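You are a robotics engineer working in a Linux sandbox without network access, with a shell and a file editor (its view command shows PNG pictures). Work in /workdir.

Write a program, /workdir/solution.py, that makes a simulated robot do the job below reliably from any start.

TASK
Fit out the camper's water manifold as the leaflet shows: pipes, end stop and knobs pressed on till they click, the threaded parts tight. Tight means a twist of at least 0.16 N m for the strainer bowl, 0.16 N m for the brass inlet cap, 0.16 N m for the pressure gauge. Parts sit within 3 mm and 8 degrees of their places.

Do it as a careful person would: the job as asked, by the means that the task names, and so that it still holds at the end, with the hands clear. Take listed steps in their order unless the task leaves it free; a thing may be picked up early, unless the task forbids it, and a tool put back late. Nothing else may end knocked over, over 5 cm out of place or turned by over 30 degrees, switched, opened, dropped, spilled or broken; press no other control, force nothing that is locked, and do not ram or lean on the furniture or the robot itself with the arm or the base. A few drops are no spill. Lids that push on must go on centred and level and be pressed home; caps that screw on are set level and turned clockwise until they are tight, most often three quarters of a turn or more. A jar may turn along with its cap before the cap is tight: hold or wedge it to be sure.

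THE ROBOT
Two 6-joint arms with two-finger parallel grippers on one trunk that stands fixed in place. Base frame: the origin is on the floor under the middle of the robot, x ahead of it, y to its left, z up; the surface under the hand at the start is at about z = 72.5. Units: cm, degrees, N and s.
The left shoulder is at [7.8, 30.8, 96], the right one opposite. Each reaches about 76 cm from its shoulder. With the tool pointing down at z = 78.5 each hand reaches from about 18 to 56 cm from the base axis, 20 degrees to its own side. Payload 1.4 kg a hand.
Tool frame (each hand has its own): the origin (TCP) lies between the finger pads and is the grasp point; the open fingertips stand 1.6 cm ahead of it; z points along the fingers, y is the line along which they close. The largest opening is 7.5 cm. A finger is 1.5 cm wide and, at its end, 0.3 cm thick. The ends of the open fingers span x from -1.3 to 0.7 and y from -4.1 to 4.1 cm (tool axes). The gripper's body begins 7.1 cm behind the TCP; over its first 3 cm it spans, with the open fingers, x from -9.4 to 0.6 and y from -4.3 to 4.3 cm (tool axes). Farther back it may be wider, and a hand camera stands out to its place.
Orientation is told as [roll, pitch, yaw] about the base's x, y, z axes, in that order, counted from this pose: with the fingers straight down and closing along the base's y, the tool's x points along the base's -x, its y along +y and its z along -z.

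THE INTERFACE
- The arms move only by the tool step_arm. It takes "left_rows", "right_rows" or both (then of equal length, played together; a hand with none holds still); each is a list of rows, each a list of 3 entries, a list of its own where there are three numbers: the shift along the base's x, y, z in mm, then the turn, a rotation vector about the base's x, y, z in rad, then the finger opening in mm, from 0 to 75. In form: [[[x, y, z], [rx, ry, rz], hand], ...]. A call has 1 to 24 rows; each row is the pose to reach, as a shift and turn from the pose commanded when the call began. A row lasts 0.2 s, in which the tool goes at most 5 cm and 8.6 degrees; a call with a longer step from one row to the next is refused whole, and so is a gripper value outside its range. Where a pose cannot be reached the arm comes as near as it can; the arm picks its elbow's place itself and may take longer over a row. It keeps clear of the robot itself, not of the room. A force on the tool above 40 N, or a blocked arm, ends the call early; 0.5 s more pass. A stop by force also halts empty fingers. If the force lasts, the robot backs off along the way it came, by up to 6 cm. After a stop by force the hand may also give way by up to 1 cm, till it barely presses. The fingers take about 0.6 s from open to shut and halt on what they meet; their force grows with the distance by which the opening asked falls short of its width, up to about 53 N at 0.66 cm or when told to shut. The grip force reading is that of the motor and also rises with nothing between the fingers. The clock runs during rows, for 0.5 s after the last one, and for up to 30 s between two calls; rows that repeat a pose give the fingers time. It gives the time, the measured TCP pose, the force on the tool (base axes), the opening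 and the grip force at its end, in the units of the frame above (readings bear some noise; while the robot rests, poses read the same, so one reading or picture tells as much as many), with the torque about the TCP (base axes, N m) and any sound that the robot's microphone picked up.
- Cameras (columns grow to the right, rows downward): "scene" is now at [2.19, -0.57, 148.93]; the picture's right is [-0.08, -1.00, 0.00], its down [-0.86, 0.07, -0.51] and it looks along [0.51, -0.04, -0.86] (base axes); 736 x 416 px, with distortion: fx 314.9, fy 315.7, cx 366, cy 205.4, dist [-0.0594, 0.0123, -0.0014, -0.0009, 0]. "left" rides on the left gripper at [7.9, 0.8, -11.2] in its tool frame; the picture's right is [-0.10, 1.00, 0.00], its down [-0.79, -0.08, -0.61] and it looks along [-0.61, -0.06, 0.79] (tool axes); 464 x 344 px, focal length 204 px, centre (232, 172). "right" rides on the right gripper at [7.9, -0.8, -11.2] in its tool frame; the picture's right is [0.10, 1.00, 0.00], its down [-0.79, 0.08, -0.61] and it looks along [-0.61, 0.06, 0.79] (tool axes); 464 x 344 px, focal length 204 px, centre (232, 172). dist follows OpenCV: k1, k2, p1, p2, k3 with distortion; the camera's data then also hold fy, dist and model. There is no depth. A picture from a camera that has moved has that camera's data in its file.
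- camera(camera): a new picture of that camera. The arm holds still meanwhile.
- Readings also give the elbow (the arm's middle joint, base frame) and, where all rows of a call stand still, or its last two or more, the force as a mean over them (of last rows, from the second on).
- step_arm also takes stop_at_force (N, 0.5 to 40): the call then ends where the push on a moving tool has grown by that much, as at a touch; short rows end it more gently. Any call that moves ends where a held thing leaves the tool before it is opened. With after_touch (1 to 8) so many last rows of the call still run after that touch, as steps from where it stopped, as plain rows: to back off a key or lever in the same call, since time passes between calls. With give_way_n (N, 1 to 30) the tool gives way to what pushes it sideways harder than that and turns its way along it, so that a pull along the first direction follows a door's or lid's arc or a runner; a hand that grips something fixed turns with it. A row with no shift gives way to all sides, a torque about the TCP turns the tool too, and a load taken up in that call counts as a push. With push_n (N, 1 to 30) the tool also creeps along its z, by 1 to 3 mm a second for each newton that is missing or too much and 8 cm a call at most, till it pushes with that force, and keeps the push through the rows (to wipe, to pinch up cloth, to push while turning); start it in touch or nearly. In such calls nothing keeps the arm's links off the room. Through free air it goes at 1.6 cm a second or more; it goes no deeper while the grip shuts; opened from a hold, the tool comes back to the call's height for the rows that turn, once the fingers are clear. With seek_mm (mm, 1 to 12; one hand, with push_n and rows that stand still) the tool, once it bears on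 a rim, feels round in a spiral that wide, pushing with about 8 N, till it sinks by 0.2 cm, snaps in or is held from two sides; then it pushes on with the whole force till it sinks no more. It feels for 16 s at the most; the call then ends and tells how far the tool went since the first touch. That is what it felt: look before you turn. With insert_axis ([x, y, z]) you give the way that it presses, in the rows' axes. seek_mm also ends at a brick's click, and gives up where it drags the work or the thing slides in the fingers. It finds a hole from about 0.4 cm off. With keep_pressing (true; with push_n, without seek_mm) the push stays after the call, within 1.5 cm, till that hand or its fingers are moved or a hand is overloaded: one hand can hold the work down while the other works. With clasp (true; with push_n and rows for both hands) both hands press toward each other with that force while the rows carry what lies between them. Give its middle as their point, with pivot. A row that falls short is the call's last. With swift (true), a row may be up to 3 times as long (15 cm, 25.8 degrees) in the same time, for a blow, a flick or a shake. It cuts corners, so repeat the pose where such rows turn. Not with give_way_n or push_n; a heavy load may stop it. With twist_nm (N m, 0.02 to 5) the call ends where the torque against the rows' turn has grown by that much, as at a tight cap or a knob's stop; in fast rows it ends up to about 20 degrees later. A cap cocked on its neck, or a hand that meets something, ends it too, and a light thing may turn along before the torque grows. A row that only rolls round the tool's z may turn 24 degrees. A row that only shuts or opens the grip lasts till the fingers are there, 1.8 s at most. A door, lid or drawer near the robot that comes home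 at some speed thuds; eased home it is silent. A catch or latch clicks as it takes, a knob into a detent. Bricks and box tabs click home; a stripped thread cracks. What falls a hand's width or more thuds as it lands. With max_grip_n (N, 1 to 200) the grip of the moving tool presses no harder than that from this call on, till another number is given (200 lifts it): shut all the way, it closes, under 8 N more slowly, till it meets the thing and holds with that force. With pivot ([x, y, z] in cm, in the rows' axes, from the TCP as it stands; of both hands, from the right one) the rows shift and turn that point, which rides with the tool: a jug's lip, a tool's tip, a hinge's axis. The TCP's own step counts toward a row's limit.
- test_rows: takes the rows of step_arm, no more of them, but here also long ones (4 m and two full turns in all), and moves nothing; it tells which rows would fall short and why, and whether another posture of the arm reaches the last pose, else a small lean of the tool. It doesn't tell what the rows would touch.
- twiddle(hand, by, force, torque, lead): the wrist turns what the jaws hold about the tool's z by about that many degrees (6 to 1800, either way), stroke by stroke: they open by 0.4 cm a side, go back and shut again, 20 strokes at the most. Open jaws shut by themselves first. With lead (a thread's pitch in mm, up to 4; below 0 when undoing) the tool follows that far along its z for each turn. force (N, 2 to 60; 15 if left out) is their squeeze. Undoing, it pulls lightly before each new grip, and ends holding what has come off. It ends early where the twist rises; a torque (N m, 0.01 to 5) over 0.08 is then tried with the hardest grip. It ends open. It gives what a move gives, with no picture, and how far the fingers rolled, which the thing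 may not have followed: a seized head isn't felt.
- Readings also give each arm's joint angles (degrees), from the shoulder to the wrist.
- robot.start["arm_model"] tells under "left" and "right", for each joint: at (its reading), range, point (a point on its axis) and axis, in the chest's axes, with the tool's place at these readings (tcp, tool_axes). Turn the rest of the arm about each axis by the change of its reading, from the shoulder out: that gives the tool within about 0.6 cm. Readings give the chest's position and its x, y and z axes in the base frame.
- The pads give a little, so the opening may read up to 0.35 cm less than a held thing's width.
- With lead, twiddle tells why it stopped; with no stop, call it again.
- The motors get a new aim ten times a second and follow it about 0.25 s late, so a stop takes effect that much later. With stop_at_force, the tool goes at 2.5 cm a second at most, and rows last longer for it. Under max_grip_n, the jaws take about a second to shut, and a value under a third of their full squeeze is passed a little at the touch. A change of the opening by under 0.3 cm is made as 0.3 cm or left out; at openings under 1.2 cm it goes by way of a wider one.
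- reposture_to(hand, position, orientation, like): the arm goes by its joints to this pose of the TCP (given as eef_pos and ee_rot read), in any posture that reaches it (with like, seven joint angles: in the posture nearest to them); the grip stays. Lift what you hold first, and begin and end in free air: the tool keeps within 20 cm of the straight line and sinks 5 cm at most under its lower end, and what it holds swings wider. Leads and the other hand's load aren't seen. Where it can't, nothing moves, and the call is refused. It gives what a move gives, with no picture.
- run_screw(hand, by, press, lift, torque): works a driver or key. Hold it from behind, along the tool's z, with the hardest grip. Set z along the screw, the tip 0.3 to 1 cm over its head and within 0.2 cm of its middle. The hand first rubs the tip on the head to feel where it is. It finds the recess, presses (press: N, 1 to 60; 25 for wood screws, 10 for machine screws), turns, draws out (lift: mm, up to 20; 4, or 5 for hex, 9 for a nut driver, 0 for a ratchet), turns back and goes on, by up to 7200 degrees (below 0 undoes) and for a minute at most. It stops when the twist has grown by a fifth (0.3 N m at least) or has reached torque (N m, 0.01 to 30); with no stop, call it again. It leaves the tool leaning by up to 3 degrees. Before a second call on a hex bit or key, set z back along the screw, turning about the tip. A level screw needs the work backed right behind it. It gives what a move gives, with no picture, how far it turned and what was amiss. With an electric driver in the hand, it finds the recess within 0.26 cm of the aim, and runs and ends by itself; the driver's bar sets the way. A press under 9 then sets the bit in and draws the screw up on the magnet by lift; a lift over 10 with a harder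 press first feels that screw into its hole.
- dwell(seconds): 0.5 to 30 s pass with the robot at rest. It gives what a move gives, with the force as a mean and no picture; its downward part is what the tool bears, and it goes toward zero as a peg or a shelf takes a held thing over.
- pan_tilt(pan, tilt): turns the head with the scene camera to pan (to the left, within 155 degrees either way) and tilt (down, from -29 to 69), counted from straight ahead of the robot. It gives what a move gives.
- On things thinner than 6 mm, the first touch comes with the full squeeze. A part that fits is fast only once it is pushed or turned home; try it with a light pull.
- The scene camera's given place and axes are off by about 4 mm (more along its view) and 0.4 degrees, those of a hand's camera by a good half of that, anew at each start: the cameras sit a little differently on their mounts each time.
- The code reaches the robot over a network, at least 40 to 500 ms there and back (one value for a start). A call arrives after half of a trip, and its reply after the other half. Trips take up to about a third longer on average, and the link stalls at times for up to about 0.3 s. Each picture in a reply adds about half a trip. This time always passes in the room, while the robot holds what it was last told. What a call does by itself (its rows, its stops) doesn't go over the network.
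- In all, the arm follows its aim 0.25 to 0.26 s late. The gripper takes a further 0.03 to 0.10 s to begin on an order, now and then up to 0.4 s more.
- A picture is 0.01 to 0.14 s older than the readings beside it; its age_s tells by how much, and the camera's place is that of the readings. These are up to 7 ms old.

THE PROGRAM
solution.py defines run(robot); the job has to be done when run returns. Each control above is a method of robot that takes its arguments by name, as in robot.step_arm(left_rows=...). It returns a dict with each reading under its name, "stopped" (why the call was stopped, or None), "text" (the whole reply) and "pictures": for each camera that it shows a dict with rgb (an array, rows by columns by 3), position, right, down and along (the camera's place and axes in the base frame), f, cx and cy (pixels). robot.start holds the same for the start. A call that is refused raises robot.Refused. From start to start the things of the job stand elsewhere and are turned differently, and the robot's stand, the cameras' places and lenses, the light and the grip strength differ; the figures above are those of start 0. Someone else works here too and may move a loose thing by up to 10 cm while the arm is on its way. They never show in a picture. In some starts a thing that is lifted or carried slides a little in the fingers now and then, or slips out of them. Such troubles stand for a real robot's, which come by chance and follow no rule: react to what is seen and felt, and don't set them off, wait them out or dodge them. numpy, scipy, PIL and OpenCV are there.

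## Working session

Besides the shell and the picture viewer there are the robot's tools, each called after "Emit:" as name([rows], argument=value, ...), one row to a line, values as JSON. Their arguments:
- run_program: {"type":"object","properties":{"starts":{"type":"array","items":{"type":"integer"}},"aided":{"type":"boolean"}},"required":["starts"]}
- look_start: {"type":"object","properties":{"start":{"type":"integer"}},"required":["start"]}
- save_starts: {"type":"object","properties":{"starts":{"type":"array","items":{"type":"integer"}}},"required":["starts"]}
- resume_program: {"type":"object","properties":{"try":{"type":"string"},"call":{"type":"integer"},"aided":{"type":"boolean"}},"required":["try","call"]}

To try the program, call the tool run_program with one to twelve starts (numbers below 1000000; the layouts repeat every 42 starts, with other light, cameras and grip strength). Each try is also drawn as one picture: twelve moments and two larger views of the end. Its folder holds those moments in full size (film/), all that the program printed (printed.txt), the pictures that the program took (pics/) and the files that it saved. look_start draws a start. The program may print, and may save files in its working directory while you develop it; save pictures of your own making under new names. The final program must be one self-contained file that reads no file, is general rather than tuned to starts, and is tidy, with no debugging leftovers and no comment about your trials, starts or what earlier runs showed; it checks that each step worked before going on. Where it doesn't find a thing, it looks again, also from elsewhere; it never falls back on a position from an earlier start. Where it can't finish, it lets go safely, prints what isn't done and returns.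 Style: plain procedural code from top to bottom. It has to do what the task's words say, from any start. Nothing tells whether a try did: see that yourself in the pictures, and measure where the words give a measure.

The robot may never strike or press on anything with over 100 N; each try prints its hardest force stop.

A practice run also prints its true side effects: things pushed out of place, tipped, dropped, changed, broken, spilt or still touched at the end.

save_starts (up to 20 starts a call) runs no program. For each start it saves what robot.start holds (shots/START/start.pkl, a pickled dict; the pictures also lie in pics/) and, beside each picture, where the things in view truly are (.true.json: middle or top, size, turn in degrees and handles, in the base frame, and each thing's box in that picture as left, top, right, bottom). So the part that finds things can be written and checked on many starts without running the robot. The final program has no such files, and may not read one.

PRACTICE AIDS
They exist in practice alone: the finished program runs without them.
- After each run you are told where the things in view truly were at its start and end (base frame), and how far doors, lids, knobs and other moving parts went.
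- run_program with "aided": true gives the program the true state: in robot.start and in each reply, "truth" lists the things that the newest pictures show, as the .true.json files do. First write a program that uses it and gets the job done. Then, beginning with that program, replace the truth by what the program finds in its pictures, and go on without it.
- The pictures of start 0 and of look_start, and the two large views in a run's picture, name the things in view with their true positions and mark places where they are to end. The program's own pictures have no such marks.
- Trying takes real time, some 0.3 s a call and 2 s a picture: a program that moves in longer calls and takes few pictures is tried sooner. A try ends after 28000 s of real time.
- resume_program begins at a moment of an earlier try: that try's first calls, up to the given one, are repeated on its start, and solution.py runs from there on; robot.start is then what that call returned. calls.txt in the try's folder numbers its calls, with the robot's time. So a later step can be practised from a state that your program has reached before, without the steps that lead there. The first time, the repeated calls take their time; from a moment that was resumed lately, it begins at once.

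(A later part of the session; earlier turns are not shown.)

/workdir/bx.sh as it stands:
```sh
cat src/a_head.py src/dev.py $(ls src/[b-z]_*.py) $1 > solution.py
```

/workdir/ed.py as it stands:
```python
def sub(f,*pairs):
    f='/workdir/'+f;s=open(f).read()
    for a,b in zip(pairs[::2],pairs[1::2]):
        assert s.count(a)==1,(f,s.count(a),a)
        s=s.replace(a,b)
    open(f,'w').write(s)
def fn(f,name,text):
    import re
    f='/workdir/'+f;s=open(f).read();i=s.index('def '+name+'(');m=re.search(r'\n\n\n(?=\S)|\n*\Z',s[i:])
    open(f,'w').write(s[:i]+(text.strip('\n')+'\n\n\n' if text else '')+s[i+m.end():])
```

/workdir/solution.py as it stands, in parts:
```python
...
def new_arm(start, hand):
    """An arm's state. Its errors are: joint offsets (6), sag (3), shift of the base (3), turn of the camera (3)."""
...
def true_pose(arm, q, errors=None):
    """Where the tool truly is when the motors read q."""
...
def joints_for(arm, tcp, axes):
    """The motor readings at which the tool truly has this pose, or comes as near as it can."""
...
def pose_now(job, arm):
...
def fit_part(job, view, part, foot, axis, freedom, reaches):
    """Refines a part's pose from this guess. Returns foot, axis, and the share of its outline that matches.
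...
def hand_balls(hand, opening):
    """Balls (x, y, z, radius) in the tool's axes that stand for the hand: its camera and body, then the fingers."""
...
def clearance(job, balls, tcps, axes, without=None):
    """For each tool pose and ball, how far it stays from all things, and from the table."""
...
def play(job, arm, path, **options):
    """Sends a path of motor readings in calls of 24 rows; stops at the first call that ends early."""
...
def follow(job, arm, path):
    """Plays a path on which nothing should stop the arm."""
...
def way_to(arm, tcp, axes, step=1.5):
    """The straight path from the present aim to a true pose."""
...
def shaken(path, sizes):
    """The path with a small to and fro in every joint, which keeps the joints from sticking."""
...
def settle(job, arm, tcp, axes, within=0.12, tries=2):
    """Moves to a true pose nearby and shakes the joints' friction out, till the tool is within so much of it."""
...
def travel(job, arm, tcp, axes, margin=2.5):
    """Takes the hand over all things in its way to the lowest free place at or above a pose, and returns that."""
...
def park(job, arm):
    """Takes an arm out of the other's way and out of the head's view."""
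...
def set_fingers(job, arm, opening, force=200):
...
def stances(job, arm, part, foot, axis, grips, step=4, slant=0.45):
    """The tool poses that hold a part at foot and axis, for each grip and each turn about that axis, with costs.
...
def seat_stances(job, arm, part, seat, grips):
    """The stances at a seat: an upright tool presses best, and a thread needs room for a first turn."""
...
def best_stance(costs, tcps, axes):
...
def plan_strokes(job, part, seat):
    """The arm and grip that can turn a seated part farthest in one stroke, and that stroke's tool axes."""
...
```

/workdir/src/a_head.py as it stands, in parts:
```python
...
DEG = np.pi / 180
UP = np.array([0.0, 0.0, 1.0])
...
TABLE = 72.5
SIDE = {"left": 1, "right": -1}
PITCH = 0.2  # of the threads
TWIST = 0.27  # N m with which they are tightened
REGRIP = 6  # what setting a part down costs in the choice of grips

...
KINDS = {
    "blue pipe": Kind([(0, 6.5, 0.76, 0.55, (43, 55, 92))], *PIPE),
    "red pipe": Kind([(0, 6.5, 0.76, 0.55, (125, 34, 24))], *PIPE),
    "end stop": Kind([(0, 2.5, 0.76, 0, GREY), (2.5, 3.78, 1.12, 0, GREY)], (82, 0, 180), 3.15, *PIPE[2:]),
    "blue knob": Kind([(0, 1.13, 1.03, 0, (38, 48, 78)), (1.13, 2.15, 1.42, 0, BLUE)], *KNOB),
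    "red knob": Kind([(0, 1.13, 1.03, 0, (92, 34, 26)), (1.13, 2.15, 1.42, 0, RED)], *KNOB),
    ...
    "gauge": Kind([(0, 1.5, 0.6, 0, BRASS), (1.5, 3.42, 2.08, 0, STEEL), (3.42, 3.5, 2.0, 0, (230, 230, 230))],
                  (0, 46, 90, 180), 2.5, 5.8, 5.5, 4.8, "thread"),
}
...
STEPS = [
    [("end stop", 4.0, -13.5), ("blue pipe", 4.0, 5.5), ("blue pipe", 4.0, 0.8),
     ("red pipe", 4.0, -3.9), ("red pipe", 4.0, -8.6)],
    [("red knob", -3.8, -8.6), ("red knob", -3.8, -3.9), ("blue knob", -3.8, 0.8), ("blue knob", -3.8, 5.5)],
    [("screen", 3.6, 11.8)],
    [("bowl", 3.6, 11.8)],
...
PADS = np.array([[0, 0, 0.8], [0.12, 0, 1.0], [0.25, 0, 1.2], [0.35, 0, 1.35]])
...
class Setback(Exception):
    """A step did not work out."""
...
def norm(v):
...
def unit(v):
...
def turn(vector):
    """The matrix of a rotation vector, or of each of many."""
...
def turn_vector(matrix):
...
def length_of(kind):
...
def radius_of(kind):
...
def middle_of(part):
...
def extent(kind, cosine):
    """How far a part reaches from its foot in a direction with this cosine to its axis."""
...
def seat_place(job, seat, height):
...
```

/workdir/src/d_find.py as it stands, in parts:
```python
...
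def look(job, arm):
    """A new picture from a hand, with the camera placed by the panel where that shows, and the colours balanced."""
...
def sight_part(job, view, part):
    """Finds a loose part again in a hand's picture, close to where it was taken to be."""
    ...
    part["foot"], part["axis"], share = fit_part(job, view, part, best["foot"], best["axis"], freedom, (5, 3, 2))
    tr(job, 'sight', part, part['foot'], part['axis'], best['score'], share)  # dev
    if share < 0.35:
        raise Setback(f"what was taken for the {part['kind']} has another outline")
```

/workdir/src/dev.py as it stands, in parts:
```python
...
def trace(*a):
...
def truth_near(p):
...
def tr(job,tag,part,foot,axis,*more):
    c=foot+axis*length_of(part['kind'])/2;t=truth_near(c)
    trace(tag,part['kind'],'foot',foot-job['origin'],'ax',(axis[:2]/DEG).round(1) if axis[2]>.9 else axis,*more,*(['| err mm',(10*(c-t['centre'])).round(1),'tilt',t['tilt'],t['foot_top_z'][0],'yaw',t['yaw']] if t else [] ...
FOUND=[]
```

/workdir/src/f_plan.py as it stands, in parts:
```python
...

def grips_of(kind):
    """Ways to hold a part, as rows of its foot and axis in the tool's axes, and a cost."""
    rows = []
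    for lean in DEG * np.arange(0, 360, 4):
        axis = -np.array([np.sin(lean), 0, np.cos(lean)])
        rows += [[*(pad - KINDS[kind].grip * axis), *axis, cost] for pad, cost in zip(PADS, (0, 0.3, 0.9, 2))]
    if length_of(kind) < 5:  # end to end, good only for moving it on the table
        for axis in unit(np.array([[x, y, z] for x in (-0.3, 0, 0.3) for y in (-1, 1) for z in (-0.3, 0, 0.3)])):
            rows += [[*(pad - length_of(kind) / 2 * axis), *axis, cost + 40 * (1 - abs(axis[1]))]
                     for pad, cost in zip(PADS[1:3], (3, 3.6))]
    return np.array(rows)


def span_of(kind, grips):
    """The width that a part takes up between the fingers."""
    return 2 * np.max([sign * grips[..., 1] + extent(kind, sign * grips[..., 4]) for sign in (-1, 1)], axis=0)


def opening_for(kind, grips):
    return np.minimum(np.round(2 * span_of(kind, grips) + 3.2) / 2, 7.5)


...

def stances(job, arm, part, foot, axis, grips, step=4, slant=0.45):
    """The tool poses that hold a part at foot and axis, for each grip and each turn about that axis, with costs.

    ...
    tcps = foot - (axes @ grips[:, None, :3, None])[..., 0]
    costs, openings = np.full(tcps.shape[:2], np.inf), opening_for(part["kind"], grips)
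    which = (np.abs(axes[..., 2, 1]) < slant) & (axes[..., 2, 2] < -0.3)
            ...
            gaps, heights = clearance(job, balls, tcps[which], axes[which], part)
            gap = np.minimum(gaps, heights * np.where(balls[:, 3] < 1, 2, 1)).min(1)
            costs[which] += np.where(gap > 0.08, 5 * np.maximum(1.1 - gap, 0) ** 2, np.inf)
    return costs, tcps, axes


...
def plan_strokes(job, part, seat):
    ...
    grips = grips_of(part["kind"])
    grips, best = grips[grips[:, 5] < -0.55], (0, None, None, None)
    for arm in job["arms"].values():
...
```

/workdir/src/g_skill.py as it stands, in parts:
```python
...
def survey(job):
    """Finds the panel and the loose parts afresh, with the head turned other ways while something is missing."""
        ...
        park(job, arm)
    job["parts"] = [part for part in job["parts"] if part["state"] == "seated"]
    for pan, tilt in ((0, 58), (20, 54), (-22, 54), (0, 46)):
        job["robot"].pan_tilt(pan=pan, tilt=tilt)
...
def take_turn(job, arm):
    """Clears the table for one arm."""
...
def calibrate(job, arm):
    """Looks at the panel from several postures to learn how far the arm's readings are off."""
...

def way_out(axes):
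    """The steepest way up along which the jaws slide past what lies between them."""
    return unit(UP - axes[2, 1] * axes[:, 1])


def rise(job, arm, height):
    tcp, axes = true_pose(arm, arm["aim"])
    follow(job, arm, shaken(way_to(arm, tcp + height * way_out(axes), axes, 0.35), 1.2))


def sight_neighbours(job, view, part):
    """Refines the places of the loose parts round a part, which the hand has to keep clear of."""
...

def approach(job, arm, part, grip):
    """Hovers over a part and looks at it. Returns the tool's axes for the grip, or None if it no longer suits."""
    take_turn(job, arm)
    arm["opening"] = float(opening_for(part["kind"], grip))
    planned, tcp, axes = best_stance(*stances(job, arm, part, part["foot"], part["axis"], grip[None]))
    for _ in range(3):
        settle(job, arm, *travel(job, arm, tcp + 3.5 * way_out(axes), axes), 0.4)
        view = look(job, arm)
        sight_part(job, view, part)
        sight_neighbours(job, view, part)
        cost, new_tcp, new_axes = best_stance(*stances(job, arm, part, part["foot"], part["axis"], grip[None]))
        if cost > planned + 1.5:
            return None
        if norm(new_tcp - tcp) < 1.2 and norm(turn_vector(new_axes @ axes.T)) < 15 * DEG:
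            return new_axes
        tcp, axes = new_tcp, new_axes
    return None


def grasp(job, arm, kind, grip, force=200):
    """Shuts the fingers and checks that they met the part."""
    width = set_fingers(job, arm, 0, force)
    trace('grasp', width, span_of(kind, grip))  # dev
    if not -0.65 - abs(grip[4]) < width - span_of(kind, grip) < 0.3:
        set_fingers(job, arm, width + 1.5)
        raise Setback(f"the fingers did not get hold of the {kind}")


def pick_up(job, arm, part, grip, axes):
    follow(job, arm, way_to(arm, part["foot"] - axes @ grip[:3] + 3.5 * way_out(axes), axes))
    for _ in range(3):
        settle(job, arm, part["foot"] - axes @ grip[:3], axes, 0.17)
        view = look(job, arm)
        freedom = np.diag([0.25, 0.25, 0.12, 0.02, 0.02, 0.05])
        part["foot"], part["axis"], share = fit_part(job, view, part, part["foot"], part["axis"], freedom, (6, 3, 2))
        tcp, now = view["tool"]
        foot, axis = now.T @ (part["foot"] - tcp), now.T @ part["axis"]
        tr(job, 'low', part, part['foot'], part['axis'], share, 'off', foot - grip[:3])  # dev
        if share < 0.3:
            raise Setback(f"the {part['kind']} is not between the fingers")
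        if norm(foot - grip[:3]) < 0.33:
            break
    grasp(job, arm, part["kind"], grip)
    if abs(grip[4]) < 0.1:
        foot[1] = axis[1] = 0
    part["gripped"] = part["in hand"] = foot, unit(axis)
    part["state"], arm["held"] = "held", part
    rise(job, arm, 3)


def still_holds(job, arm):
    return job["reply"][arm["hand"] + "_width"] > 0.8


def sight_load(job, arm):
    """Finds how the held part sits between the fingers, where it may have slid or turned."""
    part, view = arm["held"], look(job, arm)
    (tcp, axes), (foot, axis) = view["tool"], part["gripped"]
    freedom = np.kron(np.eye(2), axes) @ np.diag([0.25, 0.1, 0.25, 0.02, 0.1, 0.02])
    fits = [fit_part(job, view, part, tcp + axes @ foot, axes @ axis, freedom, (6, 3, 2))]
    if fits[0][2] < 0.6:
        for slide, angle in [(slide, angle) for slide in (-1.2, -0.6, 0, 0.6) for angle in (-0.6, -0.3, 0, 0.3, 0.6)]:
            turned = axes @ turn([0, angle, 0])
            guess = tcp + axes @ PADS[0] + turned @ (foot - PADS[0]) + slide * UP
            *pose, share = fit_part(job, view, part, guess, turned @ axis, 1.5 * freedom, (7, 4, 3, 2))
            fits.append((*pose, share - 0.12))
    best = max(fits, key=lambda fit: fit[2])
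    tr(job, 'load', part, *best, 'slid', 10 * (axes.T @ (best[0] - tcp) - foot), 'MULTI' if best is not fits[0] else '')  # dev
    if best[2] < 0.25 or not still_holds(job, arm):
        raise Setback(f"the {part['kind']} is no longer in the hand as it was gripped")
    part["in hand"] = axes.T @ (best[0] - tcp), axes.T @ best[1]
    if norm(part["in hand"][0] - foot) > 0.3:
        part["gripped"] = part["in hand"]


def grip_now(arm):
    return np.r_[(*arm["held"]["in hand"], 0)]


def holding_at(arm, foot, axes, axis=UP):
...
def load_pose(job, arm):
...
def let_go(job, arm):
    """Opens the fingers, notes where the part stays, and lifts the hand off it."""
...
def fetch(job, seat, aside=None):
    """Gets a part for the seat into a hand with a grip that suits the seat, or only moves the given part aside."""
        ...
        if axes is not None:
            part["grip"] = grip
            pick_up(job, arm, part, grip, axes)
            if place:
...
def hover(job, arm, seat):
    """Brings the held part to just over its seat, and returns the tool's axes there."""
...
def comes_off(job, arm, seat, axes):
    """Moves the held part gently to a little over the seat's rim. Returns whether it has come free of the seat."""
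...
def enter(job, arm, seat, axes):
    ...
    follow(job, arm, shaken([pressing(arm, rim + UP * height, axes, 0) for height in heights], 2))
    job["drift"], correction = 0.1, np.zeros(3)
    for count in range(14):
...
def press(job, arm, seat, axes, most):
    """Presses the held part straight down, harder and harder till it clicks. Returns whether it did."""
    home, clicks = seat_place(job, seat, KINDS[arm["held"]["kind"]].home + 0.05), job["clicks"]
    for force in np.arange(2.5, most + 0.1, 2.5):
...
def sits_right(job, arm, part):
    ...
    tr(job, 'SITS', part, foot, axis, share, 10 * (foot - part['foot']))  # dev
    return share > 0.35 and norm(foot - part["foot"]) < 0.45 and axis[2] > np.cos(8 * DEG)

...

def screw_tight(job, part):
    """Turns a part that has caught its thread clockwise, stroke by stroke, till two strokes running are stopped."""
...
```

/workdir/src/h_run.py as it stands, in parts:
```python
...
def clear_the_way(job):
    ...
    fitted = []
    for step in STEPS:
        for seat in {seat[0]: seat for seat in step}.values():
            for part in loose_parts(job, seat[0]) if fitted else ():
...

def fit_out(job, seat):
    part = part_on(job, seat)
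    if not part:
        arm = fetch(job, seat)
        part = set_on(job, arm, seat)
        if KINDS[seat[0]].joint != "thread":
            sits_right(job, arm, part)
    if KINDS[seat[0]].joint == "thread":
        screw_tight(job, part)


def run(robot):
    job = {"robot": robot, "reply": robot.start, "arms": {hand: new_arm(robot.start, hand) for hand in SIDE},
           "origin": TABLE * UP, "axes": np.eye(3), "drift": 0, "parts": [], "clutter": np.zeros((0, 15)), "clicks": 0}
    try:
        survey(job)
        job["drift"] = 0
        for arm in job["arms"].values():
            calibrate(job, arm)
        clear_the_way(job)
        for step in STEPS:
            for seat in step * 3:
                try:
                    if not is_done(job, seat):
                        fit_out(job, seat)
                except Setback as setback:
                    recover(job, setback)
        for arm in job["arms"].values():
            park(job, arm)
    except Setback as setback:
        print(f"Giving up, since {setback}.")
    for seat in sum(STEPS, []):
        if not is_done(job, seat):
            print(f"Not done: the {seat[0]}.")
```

```bash
cd /workdir && export OMP_NUM_THREADS=1 && python - <<'E'
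from ed import *
fn('src/f_plan.py','grips_of','''
def grips_of(kind):
    """Ways to hold a part, as rows of its foot and axis in the tool's axes, a cost and the width between the jaws.

    Those across the axis suit the seat. Those askew or from end to end only serve to move the part on the table.
    """
    rows, length, diameter = [], length_of(kind), 2 * radius_of(kind)
    for skew, step in ((0, 4), (-0.25, 12), (0.25, 12), (-0.5, 12), (0.5, 12)):
        for lean in DEG * np.arange(0, 360, step):
            axis = turn([0, lean, 0]) @ turn([skew, 0, 0]) @ -UP
            rows += [[*(pad - KINDS[kind].grip * axis), *axis, cost + 7 * abs(skew), diameter + abs(skew)]
                     for pad, cost in zip(PADS, (0, 0.3, 0.9, 2))]
    for axis in unit(np.array([[x, y, z] for x in (-0.3, 0, 0.3) for y in (-1, 1) for z in (-0.3, 0, 0.3)])):
        width = extent(kind, axis[1]) + extent(kind, -axis[1])
        rows += [[*(pad - length / 2 * axis), *axis, cost + 20 * (1 - abs(axis[1])), width]
                 for pad, cost in zip(PADS, (2.5, 2.8, 3.4)) if width < 5.8]
    return np.array(rows)
''')
fn('src/f_plan.py','span_of','')
fn('src/f_plan.py','opening_for','''
def opening_for(grips):
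    return np.minimum(np.round(2 * grips[..., 7] + 3.2) / 2, 7.5)
''')
sub('src/f_plan.py','slant=0.45','slant=0.62','opening_for(part["kind"], grips)','opening_for(grips)',
'''            gap = np.minimum(gaps, heights * np.where(balls[:, 3] < 1, 2, 1)).min(1)
''','''            shut = heights + (np.abs(axes[..., 2, 1]) * (opening - grips[:, 7:]) / 2)[which][:, None]
            gap = np.minimum(gaps, np.where(balls[:, 3] < 1, 2 * shut, heights)).min(1)
''','grips, best = grips[grips[:, 5] < -0.55]','grips, best = grips[(grips[:, 5] < -0.55) & (np.abs(grips[:, 4]) < 0.1)]')
E
(timeout 570 python t15.py 4 11 24 1 7 13 16 18 20 > tmp/p1.txt &  timeout 570 python t15.py 22 25 26 27 34 36 37 8 33 > tmp/p2.txt; wait); cat tmp/p1.txt tmp/p2.txt
```

```text
4 sto:r-36E*(8/21)
11 sto:r120E*(16/30)
24 sto:r-72E*(14/26)
1 sto:r90E*(6/18)
7 sto:r-36(5/10)
13 sto:r-56*(6/20)
16 sto:r120E*(7/21)
18 sto:r90E*(10/23)
20 sto:r-90E*(6/19)
22 sto:l108*(6/18)
25 sto:l108*(5/17)
26 sto:r-60*(6/18)
27 sto:r-45E*(5/17)
34 sto:l90E*(7/19)
36 sto:r-45E*(6/18) cap:r52(7/11)
37 sto:r-48(8/16)
8 sto:r124*(3/17) scr:l52(5/7)
33 sto:r120*(2/15) cap:NONE d=71.4 rel=[ 23.4 -30.1]
```

```bash
cd /workdir && export OMP_NUM_THREADS=1 && python - <<'E'
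from ed import *
G='src/g_skill.py'
sub('src/a_head.py','(0, 46, 90, 180), 2.5, 5.8, 5.5, 4.8, "thread")','(0, 46, 90, 180), 2.5, 5.8, 5.62, 4.9, "thread")',
'''PITCH = 0.2  # of the threads
TWIST = 0.27  # N m with which they are tightened
''','''PITCH = 0.18  # of the threads, about
TWIST = 0.25  # N m at which a stroke on a thread ends
PROBE = 5 * DEG  # the turn that tries a thread; the wrist yields by one degree to 0.17 N m
''')
sub(G,'arm["opening"] = float(opening_for(part["kind"], grip))','arm["opening"] = float(opening_for(grip))')
fn(G,'approach','''
def approach(job, arm, part, grip):
    """Hovers over a part and looks at it. Returns the tool's axes for the grip, or None if it no longer suits."""
    take_turn(job, arm)
    arm["opening"] = float(opening_for(grip))
    planned, tcp, axes = best_stance(*stances(job, arm, part, part["foot"], part["axis"], grip[None]))
    for _ in range(3):
        settle(job, arm, *travel(job, arm, tcp + 4 * way_out(axes), axes, 2), 0.5)
        view = look(job, arm)
        sight_part(job, view, part)
        sight_neighbours(job, view, part)
        cost, new_tcp, new_axes = best_stance(*stances(job, arm, part, part["foot"], part["axis"], grip[None]))
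        if cost > planned + 1.5:
            return None
        if norm(new_tcp - tcp) < 1.2 and norm(turn_vector(new_axes @ axes.T)) < 15 * DEG:
            return new_axes
        tcp, axes = new_tcp, new_axes
    return None
''')
fn(G,'way_out','''
def way_out(axes):
    """A steep way up along which the open jaws pass what lies between them."""
    return unit(UP - 0.6 * axes[2, 1] * axes[:, 1])
''')
fn(G,'grasp','''
def grasp(job, arm, kind, grip, force=200):
    """Shuts the fingers and checks that they met the part."""
    width = set_fingers(job, arm, 0, force)
    trace('grasp', width, grip[7]) if abs(width - grip[7]) > .4 else 0  # dev
    if abs(width + 0.15 - grip[7]) > 0.45 + abs(grip[4]):
        set_fingers(job, arm, max(width + 1, opening_for(grip)))
        raise Setback(f"the fingers did not get hold of the {kind}")
''')
fn(G,'pick_up','''
def pick_up(job, arm, part, grip, axes):
    """Goes down round a sighted part, fixes its place by a second line of sight, grips it and lifts it."""
    line = part["line of sight"]
    freedom = np.c_[np.diag([0.13, 0.13, 0.1, 0.02, 0.02, 0.07]), np.r_[0.18 * line / max(-line[2], 0.3), 0, 0, 0]]
    tcp = part["foot"] - axes @ grip[:3]
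    dip = max(0.15 - clearance(job, hand_balls(arm["hand"], arm["opening"]), tcp[None], axes[None])[1].min(), 0)
    follow(job, arm, shaken(way_to(arm, tcp + 3 * way_out(axes), axes, 0.3), 1.5))
    for _ in range(3):
        settle(job, arm, tcp + dip * UP, axes, 0.17)
        view = look(job, arm)
        part["foot"], part["axis"], share = fit_part(job, view, part, part["foot"], part["axis"], freedom, (7, 4, 2))
        tcp = part["foot"] - axes @ grip[:3]
        tr(job, 'low', part, part['foot'], part['axis'], share, 'off', 10 * (tcp + dip * UP - view['tool'][0]), dip)  # dev
        if share < 0.2:
            raise Setback(f"the {part['kind']} is not between the fingers")
        if norm(tcp + dip * UP - view["tool"][0]) < 0.28:
            break
    if dip:
        follow(job, arm, shaken([joints_for(arm, tcp, axes)] * 6, 1.5))
    tcp, axes = pose_now(job, arm)
    grasp(job, arm, part["kind"], grip, 200 if grip[6] < 1.5 and not dip else 12)
    foot, axis = axes.T @ (part["foot"] - tcp), axes.T @ part["axis"]
    foot[1], axis[1] = grip[1], grip[4]
    part["gripped"] = part["in hand"] = foot, unit(axis)
    part["state"], part["grip"], arm["held"] = "held", grip, part
    rise(job, arm, 3)
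''')
sub(G,'''            part["grip"] = grip
            pick_up''','''            pick_up''')
fn(G,'rise','''
def rise(job, arm, height):
    tcp, axes = true_pose(arm, arm["aim"])
    follow(job, arm, shaken(way_to(arm, tcp + height * (UP if arm["held"] else way_out(axes)), axes, 0.35), 1.2))
''')
fn(G,'sight_load','''
def sight_load(job, arm):
    """Finds how the held part sits between the fingers, where it may have slid or turned."""
    part, view = arm["held"], look(job, arm)
    if not still_holds(job, arm):
        raise Setback(f"the {part['kind']} has slipped out of the fingers")
    (tcp, axes), (foot, axis) = view["tool"], part["gripped"]
    skew = 0.12 * (abs(axis[1]) > 0.2)
    freedom = np.kron(np.eye(2), axes) @ np.diag([0.2, 0.07, 0.2, 0.01 + skew, 0.05 + skew, 0.01 + skew])
    fits = [fit_part(job, view, part, tcp + axes @ foot, axes @ axis, freedom, (6, 3, 2))]
    if fits[0][2] < 0.6:
        for slide, angle in [(slide, angle) for slide in (-1.2, -0.6, 0, 0.6) for angle in (-0.6, -0.3, 0, 0.3, 0.6)]:
            turned = axes @ turn([0, angle, 0])
            guess = tcp + axes @ PADS[0] + turned @ (foot - PADS[0]) + slide * UP
            *pose, share = fit_part(job, view, part, guess, turned @ axis, 2 * freedom, (7, 4, 3, 2))
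            fits.append((*pose, share - 0.2))
    best = max(fits, key=lambda fit: fit[2])
    tr(job, 'load', part, *best, 'slid', 10 * (axes.T @ (best[0] - tcp) - foot), 'MULTI' if best is not fits[0] else '')  # dev
    if best[2] > 0.3:
        part["in hand"] = axes.T @ (best[0] - tcp), axes.T @ best[1]
    if best[2] > 0.5 and norm(part["in hand"][0] - foot) > 0.3:
        part["gripped"] = part["in hand"]
''')
fn(G,'grip_now','''
def grip_now(arm):
    return np.r_[(*arm["held"]["in hand"], arm["held"]["grip"][6:])]
''')
sub(G,'job["drift"], correction = 0.1,','job["drift"], correction = 0.25,')
fn(G,'set_on','''
def press_home(job, arm, seat, axes):
    """Presses till the part clicks; where the fingers have come down too far for that, they take it anew."""
    part, grip = arm["held"], arm["held"]["grip"]
    home = KINDS[part["kind"]].home
    if press(job, arm, seat, axes, 35):
        return True
    if load_pose(job, arm)[0][2] > TABLE + home + 0.2:
        return False
    let_go(job, arm)
    arm["opening"] = float(opening_for(grip))
    _, tcp, axes = best_stance(*seat_stances(job, arm, part, seat, grip[None]))
    settle(job, arm, tcp + 3 * UP, axes, 0.4)
    look(job, arm)
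    settle(job, arm, seat_place(job, seat, home + 0.25) - axes @ grip[:3], axes)
    grasp(job, arm, part["kind"], grip)
    part["gripped"] = part["in hand"] = grip[:3], grip[3:6]
    part["state"], arm["held"] = "held", part
    return press(job, arm, seat, axes, 37.5)


def set_on(job, arm, seat):
    """Puts the held part on its seat and lets go: pressed till it clicks, set down, or caught in its thread."""
    part, axes = arm["held"], hover(job, arm, seat)
    joint = KINDS[part["kind"]].joint
    for _ in range(3):
        if enter(job, arm, seat, axes) or joint == "thread":
            part["seat"] = seat
            if joint == "thread":
                stays = catch_thread(job, arm, seat, axes)
            elif joint == "click":
                stays = press_home(job, arm, seat, axes)
            else:
                stays = press(job, arm, seat, axes, 2.5) or True
            if stays:
                let_go(job, arm)
                part["stays"] = sits_right(job, arm, part) or joint != "loose"
                part["done"] = part["stays"] and joint != "thread"
                return
            del part["seat"]
        comes_off(job, arm, seat, axes)
        sight_load(job, arm)
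    raise Setback(f"the {part['kind']} would not go onto its seat")
''')
sub(G,'''    home, clicks = seat_place''','''    set_fingers(job, arm, 0) if job["reply"][arm["hand"] + "_grasp_force"] < most else None
    home, clicks = seat_place''',
'return share > 0.35 and norm(foot - part["foot"]) < 0.45 and axis[2] > np.cos(8 * DEG)','return share > 0.3 and norm(foot - part["foot"]) < 0.6')
fn(G,'screw_tight','''
def turned_since(job, arm, axes):
    return -turn_vector(pose_now(job, arm)[1] @ axes.T)[2]


def resists(job, arm, middle):
    """Asks for a small clockwise turn. Only a firm twist keeps the soft wrist two degrees short of it."""
    tcp, axes = pose_now(job, arm)
    turns = turn(np.outer(-PROBE * np.array([0.25, 0.5, 0.75, 1, 1, 1]), UP))
    follow(job, arm, joints_for(arm, middle + turns @ (tcp - middle), turns @ axes))
    trace('probe', turned_since(job, arm, axes) / DEG, job['reply'][arm['hand'] + '_moment'][2])  # dev
    return turned_since(job, arm, axes) < PROBE - 2 * DEG


def screw_tight(job, part):
    """Turns a part that has caught its thread clockwise, stroke by stroke, till it resists in two grips running."""
    seat, kind = part["seat"], KINDS[part["kind"]]
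    arm, grip, stroke = plan_strokes(job, part, seat)
    take_turn(job, arm)
    arm["opening"], resisted = float(opening_for(grip)), 0

    def tcp_for(axes):
        height = max(kind.home + 0.6 - PITCH * part.get("turned", 0) / (2 * np.pi), kind.home)
        return seat_place(job, seat, height) - axes @ grip[:3]

    settle(job, arm, *travel(job, arm, tcp_for(stroke[0]) + 2 * UP, stroke[0], 1.5), 0.4)
    look(job, arm)
    for _ in range(90):
        settle(job, arm, tcp_for(stroke[0]), stroke[0], 0.2)
        if norm(look(job, arm)["tool"][0] - tcp_for(stroke[0])) > 0.25:
            settle(job, arm, tcp_for(stroke[0]), stroke[0], 0.2)
        grasp(job, arm, part["kind"], grip, 105 / radius_of(part["kind"]))
        before = pose_now(job, arm)[1]
        resisted = resisted + 1 if resists(job, arm, part["foot"]) else 0
        if not resisted:
            play(job, arm, joints_for(arm, tcp_for(stroke[2:]), stroke[2:]), twist_nm=TWIST)
        turned = turned_since(job, arm, before)
        part["turned"], job["drift"] = part.get("turned", 0) + turned, 0.2
        trace('stroke', round(turned / DEG), round(part['turned'] / DEG), bool(job['reply']['stopped']), job['reply'][arm['hand'] + '_moment'][2], [(t['yaw'], t['foot_top_z'][0], t['centre'][:2]) for t in [truth_near(middle_of(part) + UP * .3)] if t])  # dev
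        set_fingers(job, arm, opening_for(grip))
        if resisted == 2:
            rise(job, arm, 3.5)
            part["done"] = sits_right(job, arm, part) or part["turned"] > 900 * DEG
            return
        if part["turned"] > 2200 * DEG:
            break
        back = stroke[:max(int(turned / (4 * DEG)), 1)][::-2]
        follow(job, arm, shaken(joints_for(arm, tcp_for(back), back), 1.2))
    raise Setback(f"the {part['kind']} does not come tight")
''')
sub(G,'if part["state"] == "seated"]\n    for pan','if part.get("stays")]\n    for pan')
sub('src/d_find.py','''    tr(job, 'sight',''','''    part["line of sight"] = unit(middle_of(part) - view["at"])
    tr(job, 'sight',''','if share < 0.35:\n        raise Setback(f"what','if share < 0.25:\n        raise Setback(f"what')
H='src/h_run.py'
fn(H,'recover','')
fn(H,'is_done','''
def left_to_do(job):
    return [seat for step in STEPS for seat in step if not (part_on(job, seat) or {}).get("done")]
''')
fn(H,'fit_out','''
def fit_out(job, seat):
    if not part_on(job, seat):
        set_on(job, fetch(job, seat), seat)
    if KINDS[seat[0]].joint == "thread":
        screw_tight(job, part_on(job, seat))
    if seat in left_to_do(job):
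        raise Setback(f"the {seat[0]} does not sit right")
''')
sub(H,'''    for step in STEPS:
        for seat in {seat[0]''','''    for step in [[seat for seat in step if not part_on(job, seat)] for step in STEPS]:
        for seat in {seat[0]''')
fn(H,'run','''
def run(robot):
    job = {"robot": robot, "reply": robot.start, "arms": {hand: new_arm(robot.start, hand) for hand in SIDE},
           "origin": TABLE * UP, "axes": np.eye(3), "drift": 0, "parts": [], "clutter": np.zeros((0, 15)), "clicks": 0}
    setbacks = []
    while left_to_do(job) and setbacks.count(left_to_do(job)[0]) < 6:
        try:
            free_hands(job)
            survey(job)
            for arm in job["arms"].values():
                if not arm["known"]:
                    job["drift"] = 0
                    calibrate(job, arm)
            clear_the_way(job)
            for seat in left_to_do(job):
                fit_out(job, seat)
                if ONLY and len(left_to_do(job)) <= 13 - ONLY: return  # dev
        except (Setback, robot.Refused) as setback:
            print(f"Looking things over again, since {setback}.")
            trace('SETBACK', setback)  # dev
            setbacks += left_to_do(job)[:1]
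    try:
        free_hands(job)
        for arm in job["arms"].values():
            park(job, arm)
    except (Setback, robot.Refused) as setback:
        print(f"The hands are not clear, since {setback}.")
    for seat in left_to_do(job):
        print(f"Not done: the {seat[0]}.")
''')
sub('src/dev.py','FOUND=[]','FOUND=[];ONLY=0',"'foot',foot-job['origin'],'ax'","'ax'","'| err mm',(10*(c-t['centre'])).round(1)","'| err',(10*(c-t['centre'])).round(1)")
E
sh bx.sh; python -c "import solution"; sed -i 's/ONLY=0/ONLY=1/' solution.py
```

```text
(no output)
```

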